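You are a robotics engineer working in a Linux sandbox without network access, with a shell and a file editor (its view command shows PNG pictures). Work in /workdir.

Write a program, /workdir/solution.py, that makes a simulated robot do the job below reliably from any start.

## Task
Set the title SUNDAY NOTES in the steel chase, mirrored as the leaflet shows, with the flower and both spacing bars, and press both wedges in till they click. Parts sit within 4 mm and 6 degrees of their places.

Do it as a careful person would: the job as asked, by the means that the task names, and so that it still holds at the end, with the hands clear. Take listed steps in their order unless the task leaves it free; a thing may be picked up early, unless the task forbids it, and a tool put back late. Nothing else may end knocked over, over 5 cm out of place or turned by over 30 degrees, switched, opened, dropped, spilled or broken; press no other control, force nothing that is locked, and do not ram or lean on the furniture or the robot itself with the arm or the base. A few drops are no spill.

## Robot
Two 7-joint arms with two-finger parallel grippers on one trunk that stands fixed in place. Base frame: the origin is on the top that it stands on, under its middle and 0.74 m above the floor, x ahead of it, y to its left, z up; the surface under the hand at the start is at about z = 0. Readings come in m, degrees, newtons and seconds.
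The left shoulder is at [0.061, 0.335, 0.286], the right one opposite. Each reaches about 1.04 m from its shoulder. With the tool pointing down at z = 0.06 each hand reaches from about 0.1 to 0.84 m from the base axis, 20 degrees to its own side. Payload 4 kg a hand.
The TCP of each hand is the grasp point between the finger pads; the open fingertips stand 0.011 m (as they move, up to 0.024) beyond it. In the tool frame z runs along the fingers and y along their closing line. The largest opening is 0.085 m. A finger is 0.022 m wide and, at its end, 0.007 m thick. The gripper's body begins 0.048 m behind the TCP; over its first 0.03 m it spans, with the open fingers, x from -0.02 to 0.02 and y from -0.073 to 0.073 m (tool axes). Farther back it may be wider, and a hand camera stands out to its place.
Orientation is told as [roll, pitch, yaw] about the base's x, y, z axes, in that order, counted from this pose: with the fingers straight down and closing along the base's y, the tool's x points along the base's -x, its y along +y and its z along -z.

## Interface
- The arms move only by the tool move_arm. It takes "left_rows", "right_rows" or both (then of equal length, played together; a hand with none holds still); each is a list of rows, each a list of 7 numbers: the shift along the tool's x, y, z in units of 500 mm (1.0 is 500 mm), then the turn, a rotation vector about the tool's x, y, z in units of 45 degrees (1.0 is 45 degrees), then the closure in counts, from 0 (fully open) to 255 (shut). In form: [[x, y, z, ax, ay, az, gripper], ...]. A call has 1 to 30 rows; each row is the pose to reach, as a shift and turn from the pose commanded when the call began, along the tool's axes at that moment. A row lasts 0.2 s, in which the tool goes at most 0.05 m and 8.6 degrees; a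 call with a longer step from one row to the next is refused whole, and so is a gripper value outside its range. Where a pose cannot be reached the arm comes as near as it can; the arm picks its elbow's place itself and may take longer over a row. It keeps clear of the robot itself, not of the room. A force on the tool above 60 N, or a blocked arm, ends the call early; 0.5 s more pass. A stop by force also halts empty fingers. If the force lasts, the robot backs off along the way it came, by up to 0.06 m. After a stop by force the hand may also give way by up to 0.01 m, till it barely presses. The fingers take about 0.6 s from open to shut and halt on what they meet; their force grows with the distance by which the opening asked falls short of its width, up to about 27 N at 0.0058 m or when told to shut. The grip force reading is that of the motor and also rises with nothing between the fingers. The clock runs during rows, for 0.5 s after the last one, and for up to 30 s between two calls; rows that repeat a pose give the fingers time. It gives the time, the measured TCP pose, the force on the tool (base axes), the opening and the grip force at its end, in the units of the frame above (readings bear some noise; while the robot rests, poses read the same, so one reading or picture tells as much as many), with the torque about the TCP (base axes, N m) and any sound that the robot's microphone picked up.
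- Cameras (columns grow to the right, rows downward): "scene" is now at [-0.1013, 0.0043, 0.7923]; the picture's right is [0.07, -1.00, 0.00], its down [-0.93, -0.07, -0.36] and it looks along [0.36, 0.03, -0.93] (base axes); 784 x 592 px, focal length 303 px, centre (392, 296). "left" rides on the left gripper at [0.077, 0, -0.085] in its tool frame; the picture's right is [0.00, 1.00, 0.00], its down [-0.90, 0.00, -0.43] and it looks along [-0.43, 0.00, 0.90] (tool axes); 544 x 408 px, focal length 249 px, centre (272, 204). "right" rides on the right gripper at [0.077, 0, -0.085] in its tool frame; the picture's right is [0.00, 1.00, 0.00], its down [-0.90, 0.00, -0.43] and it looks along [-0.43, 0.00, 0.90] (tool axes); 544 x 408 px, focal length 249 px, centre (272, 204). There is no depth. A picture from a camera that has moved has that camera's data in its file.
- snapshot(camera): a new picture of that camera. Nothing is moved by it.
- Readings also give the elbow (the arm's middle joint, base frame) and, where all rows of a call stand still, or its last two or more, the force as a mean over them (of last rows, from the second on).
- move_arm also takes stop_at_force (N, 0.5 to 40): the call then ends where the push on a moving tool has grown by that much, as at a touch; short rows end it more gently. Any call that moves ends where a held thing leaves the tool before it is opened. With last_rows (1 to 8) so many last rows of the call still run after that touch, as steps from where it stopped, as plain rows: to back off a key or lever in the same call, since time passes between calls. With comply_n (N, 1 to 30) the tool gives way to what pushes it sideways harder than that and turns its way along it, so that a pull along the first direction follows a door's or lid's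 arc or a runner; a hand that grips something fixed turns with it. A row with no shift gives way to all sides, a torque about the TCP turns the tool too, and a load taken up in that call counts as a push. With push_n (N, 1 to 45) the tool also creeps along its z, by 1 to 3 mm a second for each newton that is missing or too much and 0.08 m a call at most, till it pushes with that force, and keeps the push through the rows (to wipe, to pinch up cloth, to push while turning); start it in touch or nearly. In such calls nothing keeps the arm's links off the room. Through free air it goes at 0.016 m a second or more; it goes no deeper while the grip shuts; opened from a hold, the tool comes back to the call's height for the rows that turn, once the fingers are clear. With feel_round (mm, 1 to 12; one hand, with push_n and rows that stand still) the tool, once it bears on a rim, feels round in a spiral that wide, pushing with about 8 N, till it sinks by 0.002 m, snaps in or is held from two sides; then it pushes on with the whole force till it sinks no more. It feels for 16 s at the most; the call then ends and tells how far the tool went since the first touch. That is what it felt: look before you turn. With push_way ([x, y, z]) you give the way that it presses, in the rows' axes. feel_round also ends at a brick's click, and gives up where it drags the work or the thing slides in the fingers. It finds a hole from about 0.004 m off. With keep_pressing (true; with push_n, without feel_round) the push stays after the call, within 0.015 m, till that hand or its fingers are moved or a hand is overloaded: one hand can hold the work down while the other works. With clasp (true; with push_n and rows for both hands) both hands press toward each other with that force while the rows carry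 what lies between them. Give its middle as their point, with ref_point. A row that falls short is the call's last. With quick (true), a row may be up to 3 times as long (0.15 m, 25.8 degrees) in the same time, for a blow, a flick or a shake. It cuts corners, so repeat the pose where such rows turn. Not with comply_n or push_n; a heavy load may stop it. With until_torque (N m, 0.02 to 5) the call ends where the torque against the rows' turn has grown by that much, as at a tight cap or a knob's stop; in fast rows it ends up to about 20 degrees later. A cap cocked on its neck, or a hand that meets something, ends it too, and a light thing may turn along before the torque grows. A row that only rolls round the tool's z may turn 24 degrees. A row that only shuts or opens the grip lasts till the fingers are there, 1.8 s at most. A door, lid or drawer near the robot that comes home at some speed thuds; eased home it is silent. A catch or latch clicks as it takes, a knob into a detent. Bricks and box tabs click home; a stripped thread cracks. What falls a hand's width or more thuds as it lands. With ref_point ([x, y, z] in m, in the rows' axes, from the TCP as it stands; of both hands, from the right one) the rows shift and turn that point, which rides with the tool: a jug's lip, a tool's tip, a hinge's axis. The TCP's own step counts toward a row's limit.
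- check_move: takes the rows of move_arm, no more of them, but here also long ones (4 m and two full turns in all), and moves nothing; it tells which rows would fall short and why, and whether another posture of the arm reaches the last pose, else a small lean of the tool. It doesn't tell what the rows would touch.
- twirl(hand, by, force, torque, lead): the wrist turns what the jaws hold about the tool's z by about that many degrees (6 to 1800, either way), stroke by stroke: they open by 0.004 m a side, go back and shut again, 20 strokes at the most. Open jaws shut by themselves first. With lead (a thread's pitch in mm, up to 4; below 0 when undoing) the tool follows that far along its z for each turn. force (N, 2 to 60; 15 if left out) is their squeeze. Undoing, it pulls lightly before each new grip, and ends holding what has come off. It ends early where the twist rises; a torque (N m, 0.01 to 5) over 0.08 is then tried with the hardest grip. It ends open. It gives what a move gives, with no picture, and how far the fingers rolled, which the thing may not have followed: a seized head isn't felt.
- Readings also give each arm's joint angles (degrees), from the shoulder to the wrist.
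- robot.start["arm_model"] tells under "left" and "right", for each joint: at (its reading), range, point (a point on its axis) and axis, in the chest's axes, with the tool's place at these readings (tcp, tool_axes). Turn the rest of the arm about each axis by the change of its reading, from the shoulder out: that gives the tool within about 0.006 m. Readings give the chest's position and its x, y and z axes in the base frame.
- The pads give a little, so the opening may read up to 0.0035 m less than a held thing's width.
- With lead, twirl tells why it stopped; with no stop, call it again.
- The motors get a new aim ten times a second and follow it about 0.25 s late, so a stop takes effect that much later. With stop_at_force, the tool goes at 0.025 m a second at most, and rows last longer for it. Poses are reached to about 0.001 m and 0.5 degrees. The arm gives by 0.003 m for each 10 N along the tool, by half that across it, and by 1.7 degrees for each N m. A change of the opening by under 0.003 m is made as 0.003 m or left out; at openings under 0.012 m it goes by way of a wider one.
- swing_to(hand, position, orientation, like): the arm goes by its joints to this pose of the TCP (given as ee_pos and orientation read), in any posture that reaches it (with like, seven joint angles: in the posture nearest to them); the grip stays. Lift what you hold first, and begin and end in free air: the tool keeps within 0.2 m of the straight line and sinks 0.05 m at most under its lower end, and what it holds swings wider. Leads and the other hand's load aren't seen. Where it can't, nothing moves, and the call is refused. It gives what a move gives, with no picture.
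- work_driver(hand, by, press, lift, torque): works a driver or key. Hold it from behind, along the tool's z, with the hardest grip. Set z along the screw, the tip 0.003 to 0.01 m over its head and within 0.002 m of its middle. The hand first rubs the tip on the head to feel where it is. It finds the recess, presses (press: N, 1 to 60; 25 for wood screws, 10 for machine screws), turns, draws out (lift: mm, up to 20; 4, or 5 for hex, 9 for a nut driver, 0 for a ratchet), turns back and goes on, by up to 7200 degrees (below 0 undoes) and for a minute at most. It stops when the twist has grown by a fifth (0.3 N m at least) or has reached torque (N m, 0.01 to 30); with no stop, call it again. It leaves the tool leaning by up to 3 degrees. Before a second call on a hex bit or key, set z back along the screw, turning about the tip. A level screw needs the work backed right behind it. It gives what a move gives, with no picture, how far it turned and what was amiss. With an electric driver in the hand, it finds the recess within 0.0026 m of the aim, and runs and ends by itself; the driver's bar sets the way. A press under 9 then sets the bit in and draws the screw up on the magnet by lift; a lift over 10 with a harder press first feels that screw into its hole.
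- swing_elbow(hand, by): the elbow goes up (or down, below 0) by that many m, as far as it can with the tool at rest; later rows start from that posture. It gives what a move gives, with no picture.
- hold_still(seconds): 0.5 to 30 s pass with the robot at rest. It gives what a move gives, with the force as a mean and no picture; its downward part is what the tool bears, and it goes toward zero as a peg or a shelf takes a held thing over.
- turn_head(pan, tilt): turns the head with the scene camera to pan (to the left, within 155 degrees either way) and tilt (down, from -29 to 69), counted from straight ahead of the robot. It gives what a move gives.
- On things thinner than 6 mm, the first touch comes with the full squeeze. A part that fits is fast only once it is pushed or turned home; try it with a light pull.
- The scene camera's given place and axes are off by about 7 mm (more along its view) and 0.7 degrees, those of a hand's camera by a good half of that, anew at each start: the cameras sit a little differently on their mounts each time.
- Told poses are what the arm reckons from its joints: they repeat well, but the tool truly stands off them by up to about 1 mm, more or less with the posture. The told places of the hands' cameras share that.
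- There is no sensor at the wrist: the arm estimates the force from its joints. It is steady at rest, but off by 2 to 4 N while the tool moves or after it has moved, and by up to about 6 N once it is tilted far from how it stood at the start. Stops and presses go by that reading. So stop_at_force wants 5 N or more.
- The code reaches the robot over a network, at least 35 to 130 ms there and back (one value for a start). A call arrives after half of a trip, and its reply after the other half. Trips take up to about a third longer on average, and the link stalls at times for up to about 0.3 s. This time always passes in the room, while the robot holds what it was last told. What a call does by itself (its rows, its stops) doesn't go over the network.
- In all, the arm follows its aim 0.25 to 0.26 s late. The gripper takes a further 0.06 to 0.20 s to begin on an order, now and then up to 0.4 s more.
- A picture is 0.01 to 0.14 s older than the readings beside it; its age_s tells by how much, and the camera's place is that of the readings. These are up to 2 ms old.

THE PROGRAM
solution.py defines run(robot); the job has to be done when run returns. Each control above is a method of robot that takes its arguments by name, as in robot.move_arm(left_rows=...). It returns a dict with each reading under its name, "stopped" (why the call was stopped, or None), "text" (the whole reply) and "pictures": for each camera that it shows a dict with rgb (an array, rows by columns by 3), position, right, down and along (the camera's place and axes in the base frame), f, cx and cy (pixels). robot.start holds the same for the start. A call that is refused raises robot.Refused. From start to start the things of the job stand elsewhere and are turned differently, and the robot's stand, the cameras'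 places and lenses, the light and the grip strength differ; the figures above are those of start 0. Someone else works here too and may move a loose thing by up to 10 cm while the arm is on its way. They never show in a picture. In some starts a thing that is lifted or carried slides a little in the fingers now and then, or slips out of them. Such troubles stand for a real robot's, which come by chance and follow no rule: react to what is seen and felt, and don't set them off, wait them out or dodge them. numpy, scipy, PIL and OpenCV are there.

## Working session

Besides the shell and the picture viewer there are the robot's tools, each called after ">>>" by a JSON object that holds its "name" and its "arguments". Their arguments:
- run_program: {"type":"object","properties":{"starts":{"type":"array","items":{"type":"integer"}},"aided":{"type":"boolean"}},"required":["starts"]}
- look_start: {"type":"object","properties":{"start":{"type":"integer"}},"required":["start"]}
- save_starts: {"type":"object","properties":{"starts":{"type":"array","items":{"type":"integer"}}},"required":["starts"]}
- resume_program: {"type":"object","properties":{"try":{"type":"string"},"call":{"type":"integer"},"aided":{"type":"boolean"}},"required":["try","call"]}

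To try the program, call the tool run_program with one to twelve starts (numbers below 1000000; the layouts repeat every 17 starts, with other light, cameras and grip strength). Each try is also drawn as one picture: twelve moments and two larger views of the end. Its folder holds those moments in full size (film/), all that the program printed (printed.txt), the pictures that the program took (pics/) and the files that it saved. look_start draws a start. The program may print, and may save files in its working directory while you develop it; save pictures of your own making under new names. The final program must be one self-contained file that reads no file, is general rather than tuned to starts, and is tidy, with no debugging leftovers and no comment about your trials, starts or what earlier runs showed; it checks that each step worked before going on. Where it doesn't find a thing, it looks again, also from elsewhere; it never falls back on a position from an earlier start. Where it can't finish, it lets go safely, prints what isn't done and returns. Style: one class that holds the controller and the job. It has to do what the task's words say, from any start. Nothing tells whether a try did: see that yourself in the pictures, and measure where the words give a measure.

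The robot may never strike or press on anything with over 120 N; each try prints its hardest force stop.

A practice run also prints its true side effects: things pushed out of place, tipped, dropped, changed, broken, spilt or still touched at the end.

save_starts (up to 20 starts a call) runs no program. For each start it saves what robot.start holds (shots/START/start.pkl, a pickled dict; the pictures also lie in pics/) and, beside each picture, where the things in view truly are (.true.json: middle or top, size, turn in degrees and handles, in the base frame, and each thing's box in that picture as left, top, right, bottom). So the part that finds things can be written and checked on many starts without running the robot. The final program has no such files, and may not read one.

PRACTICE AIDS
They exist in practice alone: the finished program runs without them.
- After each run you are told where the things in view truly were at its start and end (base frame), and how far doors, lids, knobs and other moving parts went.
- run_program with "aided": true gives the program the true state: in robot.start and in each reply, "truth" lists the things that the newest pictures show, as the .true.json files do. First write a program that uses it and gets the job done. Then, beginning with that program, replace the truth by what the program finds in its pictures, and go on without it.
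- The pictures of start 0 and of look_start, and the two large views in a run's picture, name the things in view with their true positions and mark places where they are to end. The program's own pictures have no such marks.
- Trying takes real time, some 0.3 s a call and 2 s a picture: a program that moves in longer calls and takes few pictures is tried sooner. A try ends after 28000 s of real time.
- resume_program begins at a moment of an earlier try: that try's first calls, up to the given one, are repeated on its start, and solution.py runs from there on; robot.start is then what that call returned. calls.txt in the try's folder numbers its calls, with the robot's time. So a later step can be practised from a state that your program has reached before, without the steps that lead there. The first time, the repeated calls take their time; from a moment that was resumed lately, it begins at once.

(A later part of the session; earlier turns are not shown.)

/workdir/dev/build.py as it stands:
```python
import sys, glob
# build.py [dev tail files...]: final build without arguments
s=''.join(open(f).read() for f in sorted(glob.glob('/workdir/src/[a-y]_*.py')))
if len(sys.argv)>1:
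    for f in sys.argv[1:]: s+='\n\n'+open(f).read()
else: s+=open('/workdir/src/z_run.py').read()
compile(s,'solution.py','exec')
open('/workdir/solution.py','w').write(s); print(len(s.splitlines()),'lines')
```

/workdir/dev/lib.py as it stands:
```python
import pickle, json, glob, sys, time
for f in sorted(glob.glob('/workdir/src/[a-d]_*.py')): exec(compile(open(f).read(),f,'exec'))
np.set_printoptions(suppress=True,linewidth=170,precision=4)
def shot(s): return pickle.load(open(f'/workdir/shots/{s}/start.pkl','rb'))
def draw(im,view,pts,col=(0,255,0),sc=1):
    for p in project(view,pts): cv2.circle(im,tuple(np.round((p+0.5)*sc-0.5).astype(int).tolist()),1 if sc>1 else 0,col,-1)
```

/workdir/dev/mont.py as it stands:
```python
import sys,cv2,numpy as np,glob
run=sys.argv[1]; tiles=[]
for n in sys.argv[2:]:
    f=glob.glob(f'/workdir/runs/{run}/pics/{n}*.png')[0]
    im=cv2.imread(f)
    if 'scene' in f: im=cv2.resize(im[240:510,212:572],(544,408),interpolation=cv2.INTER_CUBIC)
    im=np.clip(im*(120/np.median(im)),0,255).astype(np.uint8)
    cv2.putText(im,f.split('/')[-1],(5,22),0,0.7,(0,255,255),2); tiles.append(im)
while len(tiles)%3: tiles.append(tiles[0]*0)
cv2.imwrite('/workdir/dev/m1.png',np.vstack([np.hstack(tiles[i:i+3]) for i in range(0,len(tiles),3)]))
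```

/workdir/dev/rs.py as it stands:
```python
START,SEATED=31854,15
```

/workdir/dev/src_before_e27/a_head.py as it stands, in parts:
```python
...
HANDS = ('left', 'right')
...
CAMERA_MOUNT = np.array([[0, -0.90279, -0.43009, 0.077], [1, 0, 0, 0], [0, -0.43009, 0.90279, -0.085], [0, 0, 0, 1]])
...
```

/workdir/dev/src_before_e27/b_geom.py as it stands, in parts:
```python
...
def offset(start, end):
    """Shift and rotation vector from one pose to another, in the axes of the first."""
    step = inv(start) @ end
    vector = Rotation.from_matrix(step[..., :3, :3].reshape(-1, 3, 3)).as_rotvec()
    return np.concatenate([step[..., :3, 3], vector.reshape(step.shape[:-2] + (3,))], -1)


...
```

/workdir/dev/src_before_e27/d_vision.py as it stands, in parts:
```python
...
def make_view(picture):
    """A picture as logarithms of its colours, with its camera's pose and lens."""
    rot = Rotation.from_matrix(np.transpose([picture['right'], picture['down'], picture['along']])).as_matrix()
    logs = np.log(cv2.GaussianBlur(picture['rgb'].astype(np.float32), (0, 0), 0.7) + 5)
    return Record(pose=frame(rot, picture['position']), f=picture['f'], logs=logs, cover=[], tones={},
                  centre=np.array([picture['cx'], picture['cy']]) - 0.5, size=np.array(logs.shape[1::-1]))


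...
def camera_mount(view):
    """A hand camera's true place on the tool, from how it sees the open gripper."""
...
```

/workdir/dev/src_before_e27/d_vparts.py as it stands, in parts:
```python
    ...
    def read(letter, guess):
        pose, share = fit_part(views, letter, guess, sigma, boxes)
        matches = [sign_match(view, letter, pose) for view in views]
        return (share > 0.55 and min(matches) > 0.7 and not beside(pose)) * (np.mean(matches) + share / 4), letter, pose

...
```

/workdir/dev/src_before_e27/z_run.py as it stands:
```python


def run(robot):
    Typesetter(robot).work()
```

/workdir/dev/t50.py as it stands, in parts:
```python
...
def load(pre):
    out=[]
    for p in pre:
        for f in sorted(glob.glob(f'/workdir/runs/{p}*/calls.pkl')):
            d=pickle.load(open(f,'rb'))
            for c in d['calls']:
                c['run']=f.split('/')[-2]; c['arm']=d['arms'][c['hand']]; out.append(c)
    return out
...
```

```bash
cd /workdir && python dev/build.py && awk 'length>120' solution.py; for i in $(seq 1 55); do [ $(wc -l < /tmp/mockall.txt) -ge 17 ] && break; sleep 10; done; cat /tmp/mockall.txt
```

```text
2146 lines
start 1 seated 16 sim 529 s, 395 calls, 83 pics, cpu 46 s 2 hands; aside 3 swings 6 loaded 0 trouble 0 
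start 0 seated 16 sim 571 s, 429 calls, 92 pics, cpu 58 s 2 hands; aside 5 swings 6 loaded 0 trouble 0 
start 3 seated 16 sim 548 s, 418 calls, 88 pics, cpu 52 s 2 hands; aside 4 swings 7 loaded 0 trouble 0 {'N': 1}
start 2 seated 16 sim 724 s, 500 calls, 96 pics, cpu 66 s 2 hands; aside 7 swings 20 loaded 0 trouble 0 {'S': 1}
start 4 seated 16 sim 581 s, 441 calls, 93 pics, cpu 48 s 2 hands; aside 7 swings 5 loaded 0 trouble 0 
start 5 seated 16 sim 656 s, 469 calls, 93 pics, cpu 49 s 2 hands; aside 7 swings 10 loaded 0 trouble 0 
start 6 seated 16 sim 648 s, 467 calls, 95 pics, cpu 47 s 2 hands; aside 6 swings 10 loaded 0 trouble 0 {'A': 1}
start 7 seated 16 sim 629 s, 459 calls, 93 pics, cpu 48 s 2 hands; aside 6 swings 11 loaded 0 trouble 0 
start 9 seated 16 sim 555 s, 408 calls, 84 pics, cpu 37 s 2 hands; aside 3 swings 8 loaded 0 trouble 0 
start 8 seated 16 sim 602 s, 441 calls, 90 pics, cpu 47 s 2 hands; aside 5 swings 10 loaded 0 trouble 0 
start 11 seated 16 sim 586 s, 434 calls, 88 pics, cpu 39 s 2 hands; aside 5 swings 8 loaded 0 trouble 0 {'E': 1}
start 10 seated 16 sim 584 s, 431 calls, 90 pics, cpu 53 s 2 hands; aside 4 swings 9 loaded 0 trouble 0 
start 12 seated 16 sim 596 s, 431 calls, 88 pics, cpu 40 s 2 hands; aside 4 swings 8 loaded 0 trouble 0 
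start 13 seated 16 sim 564 s, 415 calls, 85 pics, cpu 42 s 2 hands; aside 4 swings 8 loaded 0 trouble 0 {'E': 1}
start 14 seated 16 sim 608 s, 452 calls, 91 pics, cpu 49 s 2 hands; aside 7 swings 8 loaded 0 trouble 0 
start 15 seated 16 sim 581 s, 422 calls, 86 pics, cpu 41 s 2 hands; aside 4 swings 9 loaded 0 trouble 0 
start 16 seated 16 sim 561 s, 426 calls, 88 pics, cpu 43 s 2 hands; aside 5 swings 8 loaded 0 trouble 0 {'S': 1}
```

```bash
cd /workdir && cp solution.py dev/final_candidate4.py && python -c "print([ (s,s%17) for s in range(40001,40013)])"
```

```text
[(40001, 0), (40002, 1), (40003, 2), (40004, 3), (40005, 4), (40006, 5), (40007, 6), (40008, 7), (40009, 8), (40010, 9), (40011, 10), (40012, 11)]
```

>>> {"name": "run_program", "arguments": {"starts": [40001,40002,40003,40004,40005,40006,40007,40008,40009,40010,40011,40012]}}

```text
start 40001: the program ran to its end; ended at 779 s after 553 calls; force stops 0; side effects: none; picture: runs/069_start40001/film.png
truly, at the start (base frame, m): letter s block middle [0.333, -0.353, 0.009], turned 76.0 degrees; letter u block middle [0.505, 0.194, 0.012], turned -69.0 degrees; letter n block middle [0.365, -0.081, 0.012], turned -123.0 degrees; letter d block middle [0.448, 0.206, 0.012], turned 96.0 degrees; letter a block middle [0.17, 0.143, 0.012], turned -103.0 degrees; letter y block middle [0.49, -0.057, 0.012], turned -158.0 degrees; spacing bar middle [0.291, 0.188, 0.007], turned -163.0 degrees; letter n block middle [0.512, 0.429, 0.012], turned 119.0 degrees; letter o block middle [0.115, -0.162, 0.012], turned 104.0 degrees; letter t block middle [0.336, -0.196, 0.017], turned 7.0 degrees; letter e block middle [0.468, 0.356, 0.012], turned 88.0 degrees; letter s block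 middle [0.331, 0.351, 0.017], turned -56.0 degrees; flower block middle [0.256, -0.306, 0.017], turned 19.0 degrees; spacing bar middle [0.474, -0.215, 0.007], turned 132.0 degrees; locking wedge middle [0.188, 0.016, 0.009], turned -130.0 degrees; locking wedge middle [0.517, 0.294, 0.009], turned 154.0 degrees
truly, at the end (base frame, m): letter s block middle [0.34, -0.018, 0.016], turned -90.0 degrees; letter u block middle [0.34, 0.003, 0.016], turned -90.0 degrees; letter n block middle [0.34, 0.027, 0.016], turned -90.0 degrees; letter d block middle [0.34, 0.051, 0.016], turned -90.0 degrees; letter a block middle [0.34, 0.073, 0.016], turned -90.0 degrees; letter y block middle [0.34, 0.096, 0.016], turned -90.0 degrees; spacing bar middle [0.315, 0.05, 0.011], turned 90.0 degrees; letter n block middle [0.289, -0.015, 0.016], turned -90.0 degrees; letter o block middle [0.289, 0.009, 0.016], turned -90.0 degrees; letter t block middle [0.289, 0.032, 0.016], turned -90.0 degrees; letter e block middle [0.289, 0.053, 0.016], turned -90.0 degrees; letter s block middle [0.289, 0.073, 0.016], turned -90.0 degrees; flower block middle [0.289, 0.095, 0.016], turned 90.0 degrees; spacing bar middle [0.264, 0.05, 0.011], turned -90.0 degrees; locking wedge middle [0.339, 0.118, 0.021], turned -91.0 degrees; locking wedge middle [0.289, 0.118, 0.021], turned -90.0 degrees
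The title is set, and both wedges have clicked.

start 40002: the program ran to its end; ended at 726 s after 513 calls; force stops 0; side effects: none; picture: runs/069_start40002/film.png
truly, at the start (base frame, m): letter s block middle [0.264, -0.196, 0.012], turned 20.0 degrees; letter u block middle [0.225, 0.17, 0.012], turned -74.0 degrees; letter n block middle [0.144, -0.181, 0.012], turned -118.0 degrees; letter d block middle [0.534, 0.401, 0.012], turned 100.0 degrees; letter a block middle [0.398, 0.183, 0.012], turned 122.0 degrees; letter y block middle [0.274, -0.288, 0.012], turned -33.0 degrees; spacing bar middle [0.462, 0.304, 0.007], turned -133.0 degrees; letter n block middle [0.149, 0.01, 0.012], turned 65.0 degrees; letter o block middle [0.312, -0.077, 0.014], turned 30.0 degrees; letter t block middle [0.436, 0.067, 0.012], turned 9.0 degrees; letter e block middle [0.325, 0.446, 0.014], turned -144.0 degrees; letter s block middle [0.152, 0.244, 0.012], turned -128.0 degrees; flower block middle [0.309, -0.353, 0.012], turned -7.0 degrees; spacing bar middle [0.45, -0.049, 0.007], turned 128.0 degrees; locking wedge middle [0.41, 0.126, 0.009], turned -76.0 degrees; locking wedge middle [0.488, 0.145, 0.009], turned 40.0 degrees
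truly, at the end (base frame, m): letter s block middle [0.29, 0.072, 0.016], turned -90.0 degrees; letter u block middle [0.34, 0.003, 0.016], turned -90.0 degrees; letter n block middle [0.29, -0.015, 0.016], turned -90.0 degrees; letter d block middle [0.34, 0.051, 0.016], turned -90.0 degrees; letter a block middle [0.34, 0.074, 0.016], turned -90.0 degrees; letter y block middle [0.34, 0.097, 0.016], turned -90.0 degrees; spacing bar middle [0.315, 0.05, 0.011], turned -90.0 degrees; letter n block middle [0.34, 0.027, 0.016], turned -90.0 degrees; letter o block middle [0.29, 0.009, 0.016], turned 90.0 degrees; letter t block middle [0.29, 0.032, 0.016], turned -90.0 degrees; letter e block middle [0.29, 0.053, 0.016], turned -90.0 degrees; letter s block middle [0.34, -0.018, 0.016], turned -90.0 degrees; flower block middle [0.29, 0.095, 0.016], turned 90.0 degrees; spacing bar middle [0.264, 0.05, 0.011], turned 90.0 degrees; locking wedge middle [0.339, 0.118, 0.021], turned 90.0 degrees; locking wedge middle [0.289, 0.118, 0.021], turned 90.0 degrees
Trouble: the E has shifted in the hand
The title is set, and both wedges have clicked.

start 40003: the program ran to its end; ended at 908 s after 606 calls; force stops 0; side effects: none; picture: runs/069_start40003/film.png
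truly, at the start (base frame, m): letter s block middle [0.214, 0.122, 0.017], turned -32.0 degrees; letter u block middle [0.25, 0.657, 0.017], turned -172.0 degrees; letter n block middle [0.33, -0.041, 0.017], turned -145.0 degrees; letter d block middle [0.237, 0.453, 0.015], turned -126.0 degrees; letter a block middle [0.361, 0.558, 0.017], turned -109.0 degrees; letter y block middle [0.067, 0.133, 0.012], turned -114.0 degrees; spacing bar middle [0.017, 0.625, 0.007], turned -102.0 degrees; letter n block middle [0.431, 0.582, 0.012], turned -97.0 degrees; letter o block middle [0.185, -0.021, 0.017], turned 95.0 degrees; letter t block middle [0.321, 0.14, 0.015], turned 167.0 degrees; letter e block middle [0.44, 0.36, 0.012], turned -94.0 degrees; flower block middle [0.275, -0.177, 0.012], turned 25.0 degrees; spacing bar middle [0.392, 0.077, 0.007], turned -102.0 degrees; locking wedge middle [0.38, 0.264, 0.009], turned 47.0 degrees; locking wedge middle [0.108, 0.224, 0.009], turned 127.0 degrees; leaflet middle [0.593, 0.358, 0.133], turned -93.0 degrees
truly, at the end (base frame, m): letter s block middle [0.29, 0.232, 0.016], turned -90.0 degrees; letter u block middle [0.29, 0.253, 0.016], turned -90.0 degrees; letter n block middle [0.239, 0.235, 0.016], turned -90.0 degrees; letter d block middle [0.29, 0.301, 0.016], turned -90.0 degrees; letter a block middle [0.29, 0.323, 0.016], turned -90.0 degrees; letter y block middle [0.29, 0.347, 0.016], turned -90.0 degrees; spacing bar middle [0.214, 0.3, 0.011], turned 90.0 degrees; letter n block middle [0.29, 0.278, 0.016], turned -90.0 degrees; letter o block middle [0.24, 0.259, 0.016], turned 90.0 degrees; letter t block middle [0.24, 0.282, 0.016], turned -90.0 degrees; letter e block middle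 [0.24, 0.303, 0.016], turned -90.0 degrees; letter s block middle [0.24, 0.322, 0.016], turned -90.0 degrees; flower block middle [0.24, 0.344, 0.016], turned -90.0 degrees; spacing bar middle [0.265, 0.3, 0.011], turned -90.0 degrees; locking wedge middle [0.239, 0.368, 0.021], turned 89.0 degrees; locking wedge middle [0.289, 0.368, 0.021], turned 90.0 degrees
The title is set, and both wedges have clicked.

start 40004: the program ran to its end; ended at 1119 s after 789 calls; force stops 0; side effects: none; picture: runs/069_start40004/film.png
truly, at the start (base frame, m): letter s block middle [0.5, -0.325, 0.012], turned -124.0 degrees; letter u block middle [0.168, 0.219, 0.015], turned 79.0 degrees; letter d block middle [0.171, 0.114, 0.012], turned -81.0 degrees; letter a block middle [0.341, 0.07, 0.012], turned 69.0 degrees; letter y block middle [0.289, -0.232, 0.017], turned -58.0 degrees; spacing bar middle [0.454, 0.316, 0.007], turned 61.0 degrees; letter n block middle [0.459, -0.005, 0.012], turned -130.0 degrees; letter o block middle [0.464, -0.445, 0.012], turned -134.0 degrees; letter t block middle [0.327, -0.009, 0.016], turned -25.0 degrees; letter e block middle [0.416, 0.054, 0.012], turned 50.0 degrees; letter s block middle [0.494, 0.189, 0.012], turned 41.0 degrees; flower block middle [0.394, -0.401, 0.015], turned 99.0 degrees; spacing bar middle [0.459, -0.142, 0.007], turned -58.0 degrees; locking wedge middle [0.442, 0.115, 0.009], turned 79.0 degrees; locking wedge middle [0.198, -0.211, 0.009], turned -103.0 degrees; leaflet middle [0.641, -0.077, 0.133], turned -86.0 degrees
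truly, at the end (base frame, m): letter s block middle [0.29, -0.027, 0.016], turned -90.0 degrees; letter u block middle [0.34, -0.096, 0.016], turned -90.0 degrees; letter n block middle [0.29, -0.115, 0.016], turned -90.0 degrees; letter d block middle [0.34, -0.049, 0.016], turned -90.0 degrees; letter a block middle [0.34, -0.027, 0.016], turned -90.0 degrees; letter y block middle [0.34, -0.003, 0.016], turned -90.0 degrees; spacing bar middle [0.264, -0.05, 0.011], turned 90.0 degrees; letter n block middle [0.34, -0.072, 0.016], turned -90.0 degrees; letter o block middle [0.29, -0.091, 0.016], turned -90.0 degrees; letter t block middle [0.29, -0.068, 0.016], turned -90.0 degrees; letter e block middle [0.29, -0.047, 0.016], turned -90.0 degrees; letter s block middle [0.34, -0.117, 0.016], turned -90.0 degrees; flower block middle [0.29, -0.005, 0.016], turned -90.0 degrees; spacing bar middle [0.315, -0.05, 0.011], turned -90.0 degrees; locking wedge middle [0.289, 0.018, 0.021], turned 90.0 degrees; locking wedge middle [0.339, 0.018, 0.021], turned -90.0 degrees
Trouble: stopped in row 7 (right hand): the held thing left the tool; the commanded pose is now the measured one
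The title is set, and both wedges have clicked.

start 40005: the program ran to its end; ended at 716 s after 506 calls; force stops 0; side effects: none; picture: runs/069_start40005/film.png
truly, at the start (base frame, m): letter s block middle [0.04, 0.109, 0.012], turned 32.0 degrees; letter u block middle [0.552, -0.065, 0.012], turned -77.0 degrees; letter n block middle [0.204, 0.02, 0.017], turned -73.0 degrees; letter d block middle [0.912, 0.028, 0.014], turned -61.0 degrees; letter a block middle [0.728, -0.07, 0.012], turned -80.0 degrees; letter y block middle [0.186, -0.068, 0.012], turned 46.0 degrees; spacing bar middle [0.658, 0.248, 0.007], turned 170.0 degrees; letter n block middle [0.813, 0.024, 0.017], turned -166.0 degrees; letter o block middle [0.361, -0.12, 0.012], turned 91.0 degrees; letter t block middle [0.545, -0.147, 0.012], turned 17.0 degrees; letter e block middle [0.745, 0.094, 0.017], turned -132.0 degrees; letter s block middle [0.87, -0.111, 0.012], turned -97.0 degrees; flower block middle [0.106, 0.025, 0.015], turned 114.0 degrees; spacing bar middle [0.359, -0.066, 0.007], turned 5.0 degrees; locking wedge middle [0.198, -0.131, 0.009], turned -134.0 degrees; locking wedge middle [0.616, 0.166, 0.009], turned -36.0 degrees
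truly, at the end (base frame, m): letter s block middle [0.433, 0.01, 0.016], turned -180.0 degrees; letter u block middle [0.454, 0.01, 0.016], turned 180.0 degrees; letter n block middle [0.478, 0.01, 0.016], turned 180.0 degrees; letter d block middle [0.501, 0.01, 0.016], turned 180.0 degrees; letter a block middle [0.523, 0.01, 0.016], turned 180.0 degrees; letter y block middle [0.546, 0.01, 0.016], turned 180.0 degrees; spacing bar middle [0.5, 0.086, 0.011], turned -180.0 degrees; letter n block middle [0.435, 0.06, 0.016], turned -180.0 degrees; letter o block middle [0.459, 0.06, 0.016], turned -180.0 degrees; letter t block middle [0.482, 0.06, 0.016], turned -180.0 degrees; letter e block middle [0.503, 0.06, 0.016], turned -180.0 degrees; letter s block middle [0.522, 0.06, 0.016], turned -180.0 degrees; flower block middle [0.545, 0.06, 0.016], turned -180.0 degrees; spacing bar middle [0.5, 0.035, 0.011], turned 0.0 degrees; locking wedge middle [0.568, 0.061, 0.021], turned -179.0 degrees; locking wedge middle [0.568, 0.011, 0.021], turned 0.0 degrees
The title is set, and both wedges have clicked.

start 40006: the program ran to its end; ended at 957 s after 688 calls; force stops 0; side effects: none; picture: runs/069_start40006/film.png
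truly, at the start (base frame, m): letter s block middle [0.304, -0.089, 0.012], turned -135.0 degrees; letter u block middle [0.911, -0.065, 0.012], turned 60.0 degrees; letter n block middle [0.578, 0.047, 0.016], turned 98.0 degrees; letter d block middle [0.709, 0.169, 0.012], turned -137.0 degrees; letter a block middle [0.646, 0.162, 0.012], turned 92.0 degrees; letter y block middle [0.503, -0.093, 0.012], turned 108.0 degrees; spacing bar middle [0.907, -0.127, 0.007], turned -174.0 degrees; letter n block middle [0.727, 0.292, 0.012], turned -43.0 degrees; letter o block middle [0.451, -0.08, 0.012], turned -161.0 degrees; letter t block middle [0.436, 0.236, 0.012], turned 148.0 degrees; letter e block middle [0.893, 0.021, 0.017], turned 109.0 degrees; letter s block middle [1.016, 0.064, 0.012], turned 89.0 degrees; flower block middle [0.248, 0.12, 0.017], turned 37.0 degrees; spacing bar middle [0.163, -0.073, 0.007], turned 58.0 degrees; locking wedge middle [0.366, -0.143, 0.009], turned 128.0 degrees; locking wedge middle [0.65, -0.083, 0.009], turned 99.0 degrees
truly, at the end (base frame, m): letter s block middle [0.532, 0.01, 0.016], turned 180.0 degrees; letter u block middle [0.554, 0.01, 0.016], turned 180.0 degrees; letter n block middle [0.578, 0.01, 0.016], turned 180.0 degrees; letter d block middle [0.601, 0.01, 0.016], turned -180.0 degrees; letter a block middle [0.623, 0.01, 0.016], turned -180.0 degrees; letter y block middle [0.647, 0.01, 0.016], turned -180.0 degrees; spacing bar middle [0.6, 0.086, 0.011], turned 0.0 degrees; letter n block middle [0.535, 0.061, 0.016], turned 180.0 degrees; letter o block middle [0.559, 0.06, 0.016], turned 180.0 degrees; letter t block middle [0.582, 0.06, 0.016], turned 180.0 degrees; letter e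 block middle [0.603, 0.06, 0.016], turned 180.0 degrees; letter s block middle [0.622, 0.06, 0.016], turned 180.0 degrees; flower block middle [0.645, 0.06, 0.016], turned 0.0 degrees; spacing bar middle [0.6, 0.035, 0.011], turned 0.0 degrees; locking wedge middle [0.668, 0.061, 0.021], turned 180.0 degrees; locking wedge middle [0.668, 0.011, 0.021], turned 0.0 degrees
Trouble: stopped in row 5 (right hand): the held thing left the tool; the commanded pose is now the measured one
Trouble: stopped in row 6 (left hand): the held thing left the tool; the commanded pose is now the measured one
Trouble: the D is not in the left hand
Trouble: stopped in row 16 (right hand): the held thing left the tool; the commanded pose is now the measured one
The title is set, and both wedges have clicked.

start 40007: the program ran to its end; ended at 1424 s after 1065 calls; force stops 0; side effects: none; picture: runs/069_start40007/film.png
truly, at the start (base frame, m): letter s block middle [0.137, 0.055, 0.012], turned -140.0 degrees; letter u block middle [0.194, 0.253, 0.012], turned 152.0 degrees; letter n block middle [0.169, -0.21, 0.012], turned -96.0 degrees; letter y block middle [0.58, -0.149, 0.012], turned 9.0 degrees; spacing bar middle [0.52, 0.448, 0.007], turned -129.0 degrees; letter n block middle [0.262, 0.358, 0.017], turned 108.0 degrees; letter o block middle [0.318, -0.135, 0.017], turned -45.0 degrees; letter t block middle [0.136, 0.123, 0.012], turned 155.0 degrees; letter e block middle [0.299, 0.159, 0.016], turned 113.0 degrees; letter s block middle [0.186, 0.317, 0.012], turned 63.0 degrees; flower block middle [0.152, -0.125, 0.012], turned -64.0 degrees; spacing bar middle [0.433, -0.254, 0.007], turned -114.0 degrees; locking wedge middle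 [0.429, 0.101, 0.009], turned -176.0 degrees; locking wedge middle [0.405, 0.212, 0.009], turned 96.0 degrees; leaflet middle [0.609, 0.116, 0.133], turned -103.0 degrees; type board middle [0.305, -0.125, 0.003], turned -90.0 degrees
truly, at the end (base frame, m): letter s block middle [0.137, 0.055, 0.012], turned -140.0 degrees; letter u block middle [0.339, 0.104, 0.016], turned -90.0 degrees; letter n block middle [0.377, 0.011, 0.012], turned -90.0 degrees; letter d block middle [0.34, 0.152, 0.016], turned -90.0 degrees; letter a block middle [0.339, 0.174, 0.016], turned -90.0 degrees; letter y block middle [0.339, 0.198, 0.016], turned -90.0 degrees; spacing bar middle [0.508, 0.457, 0.007], turned -120.0 degrees; letter n block middle [0.34, 0.128, 0.016], turned -90.0 degrees; letter o block middle [0.306, -0.054, 0.017], turned 91.0 degrees; letter t block middle [0.136, 0.123, 0.012], turned 155.0 degrees; letter e block middle [0.235, 0.011, 0.012], turned 90.0 degrees; letter s block middle [0.339, 0.083, 0.016], turned -90.0 degrees; flower block middle [0.152, -0.125, 0.012], turned -64.0 degrees; spacing bar middle [0.308, 0.15, 0.011], turned -90.0 degrees; locking wedge middle [0.429, 0.101, 0.009], turned -176.0 degrees; locking wedge middle [0.405, 0.212, 0.009], turned 96.0 degrees
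Trouble: the chase does not show where it should
Trouble: the D does not sit in its place
Trouble: the D does not sit in its place
Trouble: the D does not sit in its place
Trouble: the A does not sit in its place
Trouble: the A does not sit in its place
Trouble: the A does not sit in its place
Trouble: the A does not sit in its place
Trouble: the A does not sit in its place
Trouble: the A does not sit in its place
Trouble: the bar is not in the left hand
Trouble: the N does not sit in its place
Trouble: the N does not sit in its place
Trouble: the N does not sit in its place
Trouble: the O does not sit in its place
Trouble: stopped in row 5 (left hand): the force on the tool changed by as much as was asked; the commanded pose now lies on the row's line, as far along as the tool got
Trouble: the N does not sit in its place
Trouble: the N does not sit in its place
Trouble: stopped in row 6 (left hand): the force on the tool changed by as much as was asked; the commanded pose now lies on the row's line, as far along as the tool got
Trouble: stopped in row 6 (left hand): the force on the tool changed by as much as was asked; the commanded pose now lies on the row's line, as far along as the tool got
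Not set: spacing bar, N, O, T, E, S, flower, spacing bar, wedge, wedge

start 40008: the program ran to its end; ended at 888 s after 609 calls; force stops 0; side effects: none; picture: runs/069_start40008/film.png
truly, at the start (base frame, m): letter s block middle [0.215, -0.091, 0.012], turned 85.0 degrees; letter u block middle [0.484, -0.053, 0.012], turned -82.0 degrees; letter n block middle [0.038, 0.13, 0.012], turned 36.0 degrees; letter d block middle [0.712, 0.233, 0.012], turned 7.0 degrees; letter a block middle [0.944, 0.031, 0.012], turned 152.0 degrees; letter y block middle [0.221, -0.143, 0.012], turned -95.0 degrees; spacing bar middle [0.843, -0.178, 0.007], turned -61.0 degrees; letter n block middle [0.668, -0.085, 0.015], turned -148.0 degrees; letter o block middle [0.101, -0.071, 0.012], turned -64.0 degrees; letter t block middle [0.537, 0.022, 0.016], turned 37.0 degrees; letter e block middle [0.719, 0.083, 0.017], turned 111.0 degrees; letter s block middle [0.776, 0.046, 0.017], turned 112.0 degrees; flower block middle [0.252, 0.207, 0.012], turned -111.0 degrees; spacing bar middle [0.374, -0.067, 0.007], turned 72.0 degrees; locking wedge middle [0.567, -0.097, 0.009], turned -56.0 degrees; locking wedge middle [0.471, 0.21, 0.009], turned 122.0 degrees
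truly, at the end (base frame, m): letter s block middle [0.432, 0.01, 0.016], turned 180.0 degrees; letter u block middle [0.453, 0.01, 0.016], turned 180.0 degrees; letter n block middle [0.435, 0.061, 0.016], turned 180.0 degrees; letter d block middle [0.5, 0.01, 0.016], turned 180.0 degrees; letter a block middle [0.523, 0.01, 0.016], turned 180.0 degrees; letter y block middle [0.546, 0.01, 0.016], turned 180.0 degrees; spacing bar middle [0.5, 0.086, 0.011], turned 180.0 degrees; letter n block middle [0.477, 0.01, 0.016], turned 180.0 degrees; letter o block middle [0.459, 0.061, 0.016], turned 0.0 degrees; letter t block middle [0.482, 0.061, 0.016], turned 180.0 degrees; letter e block middle [0.503, 0.06, 0.016], turned 180.0 degrees; letter s block middle [0.522, 0.06, 0.016], turned 180.0 degrees; flower block middle [0.545, 0.06, 0.016], turned 0.0 degrees; spacing bar middle [0.5, 0.035, 0.011], turned 0.0 degrees; locking wedge middle [0.568, 0.011, 0.021], turned 0.0 degrees; locking wedge middle [0.568, 0.061, 0.021], turned 180.0 degrees
Trouble: the * has shifted in the hand
Trouble: the wedge is not in the right hand
The title is set, and both wedges have clicked.

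start 40009: the program ran to its end; ended at 1029 s after 707 calls; force stops 0; side effects: none; picture: runs/069_start40009/film.png
truly, at the start (base frame, m): letter s block middle [0.164, -0.047, 0.012], turned 82.0 degrees; letter u block middle [0.429, 0.102, 0.012], turned 83.0 degrees; letter n block middle [0.25, 0.004, 0.016], turned -22.0 degrees; letter d block middle [0.223, 0.487, 0.015], turned -78.0 degrees; letter a block middle [0.325, 0.176, 0.012], turned -96.0 degrees; letter y block middle [0.464, -0.068, 0.012], turned -25.0 degrees; spacing bar middle [0.526, 0.368, 0.007], turned 125.0 degrees; letter n block middle [0.313, 0.278, 0.015], turned -136.0 degrees; letter o block middle [0.403, -0.106, 0.012], turned 42.0 degrees; letter t block middle [0.387, -0.049, 0.012], turned -28.0 degrees; letter e block middle [0.423, 0.173, 0.012], turned -133.0 degrees; letter s block middle [0.161, 0.325, 0.015], turned 168.0 degrees; flower block middle [0.101, -0.115, 0.012], turned -137.0 degrees; spacing bar middle [0.449, -0.256, 0.007], turned 114.0 degrees; locking wedge middle [0.371, 0.038, 0.009], turned 18.0 degrees; locking wedge middle [0.104, 0.065, 0.009], turned 41.0 degrees
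truly, at the end (base frame, m): letter s block middle [0.29, -0.018, 0.016], turned -90.0 degrees; letter u block middle [0.29, 0.003, 0.016], turned -90.0 degrees; letter n block middle [0.29, 0.027, 0.016], turned -90.0 degrees; letter d block middle [0.29, 0.05, 0.016], turned -90.0 degrees; letter a block middle [0.29, 0.073, 0.016], turned -90.0 degrees; letter y block middle [0.29, 0.096, 0.016], turned -90.0 degrees; spacing bar middle [0.214, 0.05, 0.011], turned 90.0 degrees; letter n block middle [0.24, -0.015, 0.016], turned -90.0 degrees; letter o block middle [0.24, 0.009, 0.016], turned 90.0 degrees; letter t block middle [0.24, 0.032, 0.016], turned -90.0 degrees; letter e block middle [0.24, 0.053, 0.016], turned -90.0 degrees; letter s block middle [0.239, 0.073, 0.016], turned -90.0 degrees; flower block middle [0.239, 0.095, 0.016], turned -90.0 degrees; spacing bar middle [0.265, 0.05, 0.011], turned 90.0 degrees; locking wedge middle [0.289, 0.118, 0.021], turned 90.0 degrees; locking wedge middle [0.239, 0.118, 0.021], turned 90.0 degrees
Trouble: stopped in row 15 (left hand): the held thing left the tool; the commanded pose is now the measured one
Trouble: the arm fell short
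Trouble: the arm fell short
Trouble: stopped in row 6 (right hand): the held thing left the tool; the commanded pose is now the measured one
The title is set, and both wedges have clicked.

start 40010: the program ran to its end; ended at 787 s after 556 calls; force stops 0; side effects: none; picture: runs/069_start40010/film.png
truly, at the start (base frame, m): letter s block middle [0.238, -0.361, 0.017], turned 5.0 degrees; letter u block middle [0.305, -0.041, 0.016], turned 49.0 degrees; letter n block middle [0.229, -0.189, 0.012], turned -111.0 degrees; letter d block middle [0.196, 0.051, 0.012], turned -126.0 degrees; letter a block middle [0.297, 0.156, 0.017], turned 99.0 degrees; letter y block middle [0.445, -0.19, 0.012], turned 90.0 degrees; spacing bar middle [0.239, 0.366, 0.007], turned -167.0 degrees; letter n block middle [0.476, 0.257, 0.012], turned -86.0 degrees; letter o block middle [0.496, -0.052, 0.012], turned 13.0 degrees; letter t block middle [0.408, -0.09, 0.012], turned -4.0 degrees; letter e block middle [0.44, -0.031, 0.012], turned -126.0 degrees; letter s block middle [0.176, -0.106, 0.012], turned -13.0 degrees; flower block middle [0.497, -0.231, 0.012], turned -59.0 degrees; spacing bar middle [0.539, -0.33, 0.007], turned 135.0 degrees; locking wedge middle [0.114, 0.0, 0.009], turned 26.0 degrees; locking wedge middle [0.452, 0.078, 0.009], turned 179.0 degrees
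truly, at the end (base frame, m): letter s block middle [0.29, -0.028, 0.016], turned -90.0 degrees; letter u block middle [0.34, -0.097, 0.016], turned -90.0 degrees; letter n block middle [0.34, -0.073, 0.016], turned -90.0 degrees; letter d block middle [0.34, -0.05, 0.016], turned -90.0 degrees; letter a block middle [0.34, -0.027, 0.016], turned -90.0 degrees; letter y block middle [0.34, -0.004, 0.016], turned -90.0 degrees; spacing bar middle [0.315, -0.05, 0.011], turned 90.0 degrees; letter n block middle [0.289, -0.115, 0.016], turned -90.0 degrees; letter o block middle [0.289, -0.091, 0.016], turned 90.0 degrees; letter t block middle [0.289, -0.068, 0.016], turned -90.0 degrees; letter e block middle [0.29, -0.047, 0.016], turned -90.0 degrees; letter s block middle [0.34, -0.118, 0.016], turned -90.0 degrees; flower block middle [0.29, -0.004, 0.016], turned 90.0 degrees; spacing bar middle [0.264, -0.05, 0.011], turned 90.0 degrees; locking wedge middle [0.289, 0.018, 0.021], turned -90.0 degrees; locking wedge middle [0.339, 0.018, 0.021], turned 90.0 degrees
Trouble: the arm fell short
The title is set, and both wedges have clicked.

start 40011: the program ran to its end; ended at 716 s after 495 calls; force stops 0; side effects: none; picture: runs/069_start40011/film.png
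truly, at the start (base frame, m): letter s block middle [0.149, -0.142, 0.012], turned -26.0 degrees; letter u block middle [0.118, 0.257, 0.012], turned 32.0 degrees; letter n block middle [0.174, 0.077, 0.012], turned -8.0 degrees; letter d block middle [0.476, 0.138, 0.012], turned 57.0 degrees; letter a block middle [0.39, 0.379, 0.016], turned 138.0 degrees; letter y block middle [0.432, -0.136, 0.012], turned -82.0 degrees; spacing bar middle [0.416, 0.245, 0.007], turned -87.0 degrees; letter n block middle [0.423, 0.102, 0.012], turned 173.0 degrees; letter o block middle [0.293, -0.335, 0.017], turned -89.0 degrees; letter t block middle [0.5, -0.138, 0.012], turned -66.0 degrees; letter e block middle [0.32, 0.357, 0.017], turned 127.0 degrees; letter s block middle [0.354, -0.118, 0.012], turned 36.0 degrees; flower block middle [0.173, -0.015, 0.012], turned 84.0 degrees; spacing bar middle [0.521, -0.267, 0.007], turned 140.0 degrees; locking wedge middle [0.519, 0.277, 0.009], turned -144.0 degrees; locking wedge middle [0.444, 0.019, 0.009], turned -18.0 degrees
truly, at the end (base frame, m): letter s block middle [0.29, 0.022, 0.016], turned -90.0 degrees; letter u block middle [0.34, -0.047, 0.016], turned -90.0 degrees; letter n block middle [0.34, -0.023, 0.016], turned -90.0 degrees; letter d block middle [0.34, 0.0, 0.016], turned -90.0 degrees; letter a block middle [0.34, 0.023, 0.016], turned -90.0 degrees; letter y block middle [0.34, 0.046, 0.016], turned -90.0 degrees; spacing bar middle [0.315, 0.0, 0.011], turned 90.0 degrees; letter n block middle [0.289, -0.065, 0.016], turned -90.0 degrees; letter o block middle [0.289, -0.041, 0.016], turned 90.0 degrees; letter t block middle [0.289, -0.018, 0.016], turned -90.0 degrees; letter e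 block middle [0.29, 0.003, 0.016], turned -90.0 degrees; letter s block middle [0.34, -0.068, 0.016], turned -90.0 degrees; flower block middle [0.29, 0.045, 0.016], turned 90.0 degrees; spacing bar middle [0.264, 0.0, 0.011], turned 90.0 degrees; locking wedge middle [0.289, 0.068, 0.021], turned -90.0 degrees; locking wedge middle [0.339, 0.068, 0.021], turned -90.0 degrees
The title is set, and both wedges have clicked.

start 40012: the program ran to its end; ended at 815 s after 551 calls; force stops 0; side effects: none; picture: runs/069_start40012/film.png
truly, at the start (base frame, m): letter s block middle [0.479, -0.058, 0.012], turned 136.0 degrees; letter u block middle [0.083, 0.205, 0.012], turned -23.0 degrees; letter n block middle [0.026, -0.162, 0.012], turned -42.0 degrees; letter d block middle [0.306, 0.424, 0.017], turned 113.0 degrees; letter a block middle [0.213, 0.38, 0.017], turned 5.0 degrees; letter y block middle [0.189, -0.034, 0.017], turned 87.0 degrees; spacing bar middle [0.26, 0.291, 0.007], turned 178.0 degrees; letter n block middle [0.403, 0.503, 0.012], turned -47.0 degrees; letter o block middle [0.139, 0.025, 0.012], turned 28.0 degrees; letter t block middle [0.24, 0.11, 0.016], turned 167.0 degrees; letter e block middle [0.184, 0.599, 0.012], turned 98.0 degrees; letter s block middle [0.119, 0.141, 0.012], turned 104.0 degrees; flower block middle [0.403, -0.026, 0.012], turned 2.0 degrees; spacing bar middle [0.33, -0.304, 0.007], turned -9.0 degrees; locking wedge middle [0.385, -0.166, 0.009], turned 31.0 degrees; locking wedge middle [0.076, 0.089, 0.009], turned 9.0 degrees
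truly, at the end (base frame, m): letter s block middle [0.29, 0.082, 0.016], turned -90.0 degrees; letter u block middle [0.29, 0.103, 0.016], turned -90.0 degrees; letter n block middle [0.24, 0.085, 0.016], turned -90.0 degrees; letter d block middle [0.29, 0.15, 0.016], turned -90.0 degrees; letter a block middle [0.29, 0.173, 0.016], turned -90.0 degrees; letter y block middle [0.29, 0.196, 0.016], turned -90.0 degrees; spacing bar middle [0.265, 0.15, 0.011], turned -90.0 degrees; letter n block middle [0.29, 0.127, 0.016], turned -90.0 degrees; letter o block middle [0.24, 0.109, 0.016], turned 90.0 degrees; letter t block middle [0.24, 0.132, 0.016], turned -90.0 degrees; letter e block middle [0.24, 0.153, 0.016], turned -90.0 degrees; letter s block middle [0.239, 0.172, 0.016], turned -90.0 degrees; flower block middle [0.239, 0.194, 0.016], turned -90.0 degrees; spacing bar middle [0.214, 0.15, 0.011], turned 90.0 degrees; locking wedge middle [0.239, 0.218, 0.021], turned 90.0 degrees; locking wedge middle [0.289, 0.218, 0.021], turned -90.0 degrees
The title is set, and both wedges have clicked.
```

>>> {"name": "save_starts", "arguments": {"starts": [40007]}}

```text
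shots/40007: start.pkl, pics/000_scene.true.json, pics/000_right.true.json, pics/000_left.true.json
```

```bash
cd /workdir; ls runs/069_start40007/pics | grep png | head -70 | tr '\n' ' '; cat > dev/u75.py <<'EOF'
exec(open('/workdir/dev/lib.py').read())
run=sys.argv[1]
for h in HANDS:
    p=json.load(open(f'/workdir/runs/{run}/pics/000_{h}.json')); p['rgb']=cv2.imread(f'/workdir/runs/{run}/pics/000_{h}.png')[...,::-1]
    v=make_view(p); m,s=camera_mount(v); o=offset(CAMERA_MOUNT,m); print(h,'share %.2f'%s,o[:3]*1e3,np.degrees(o[3:]),'f',p['f'])
EOF
python dev/u75.py 069_start40007; python dev/mont.py 069_start40007 000_left 000_right $(ls runs/069_start40007/pics | grep left.png | sed -n '2,5p' | cut -c1-8)
```

```text
000_left.png 000_right.png 000_scene.png 005_scene.png 009_left.png 015_right.png 019_right.png 023_right.png 026_right.png 029_right.png 033_right.png 035_right.png 051_right.png 054_right.png 064_right.png 073_right.png 077_right.png 079_right.png 089_right.png 098_right.png 1002_left.png 1005_left.png 1007_left.png 1014_left.png 101_right.png 1022_left.png 1026_left.png 1029_left.png 1032_left.png 1035_left.png 1038_left.png 1040_left.png 1048_left.png 104_right.png 1056_left.png 1060_left.png 1063_left.png 1066_left.png 1069_left.png 1072_left.png 1074_left.png 1081_left.png 1093_left.png 1097_left.png 1100_left.png 1103_left.png 1106_left.png 1109_left.png 1112_left.png 1115_left.png 1117_left.png 1123_left.png 113_right.png 122_right.png 125_right.png 129_right.png 132_right.png 136_right.png 141_right.png 145_right.png 149_right.png 157_left.png 159_left.png 175_left.png 178_left.png 181_left.png 184_left.png 188_left.png 190_left.png 204_left.png left share 0.98 [ 3.4332  4.89   -0.387 ] [ 0.1446 -0.1118  0.3116] f 249.1
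right share 0.95 [-5.4203  4.5268 -2.1934] [ 0.0736 -0.0848 -0.4468] f 249.1
```

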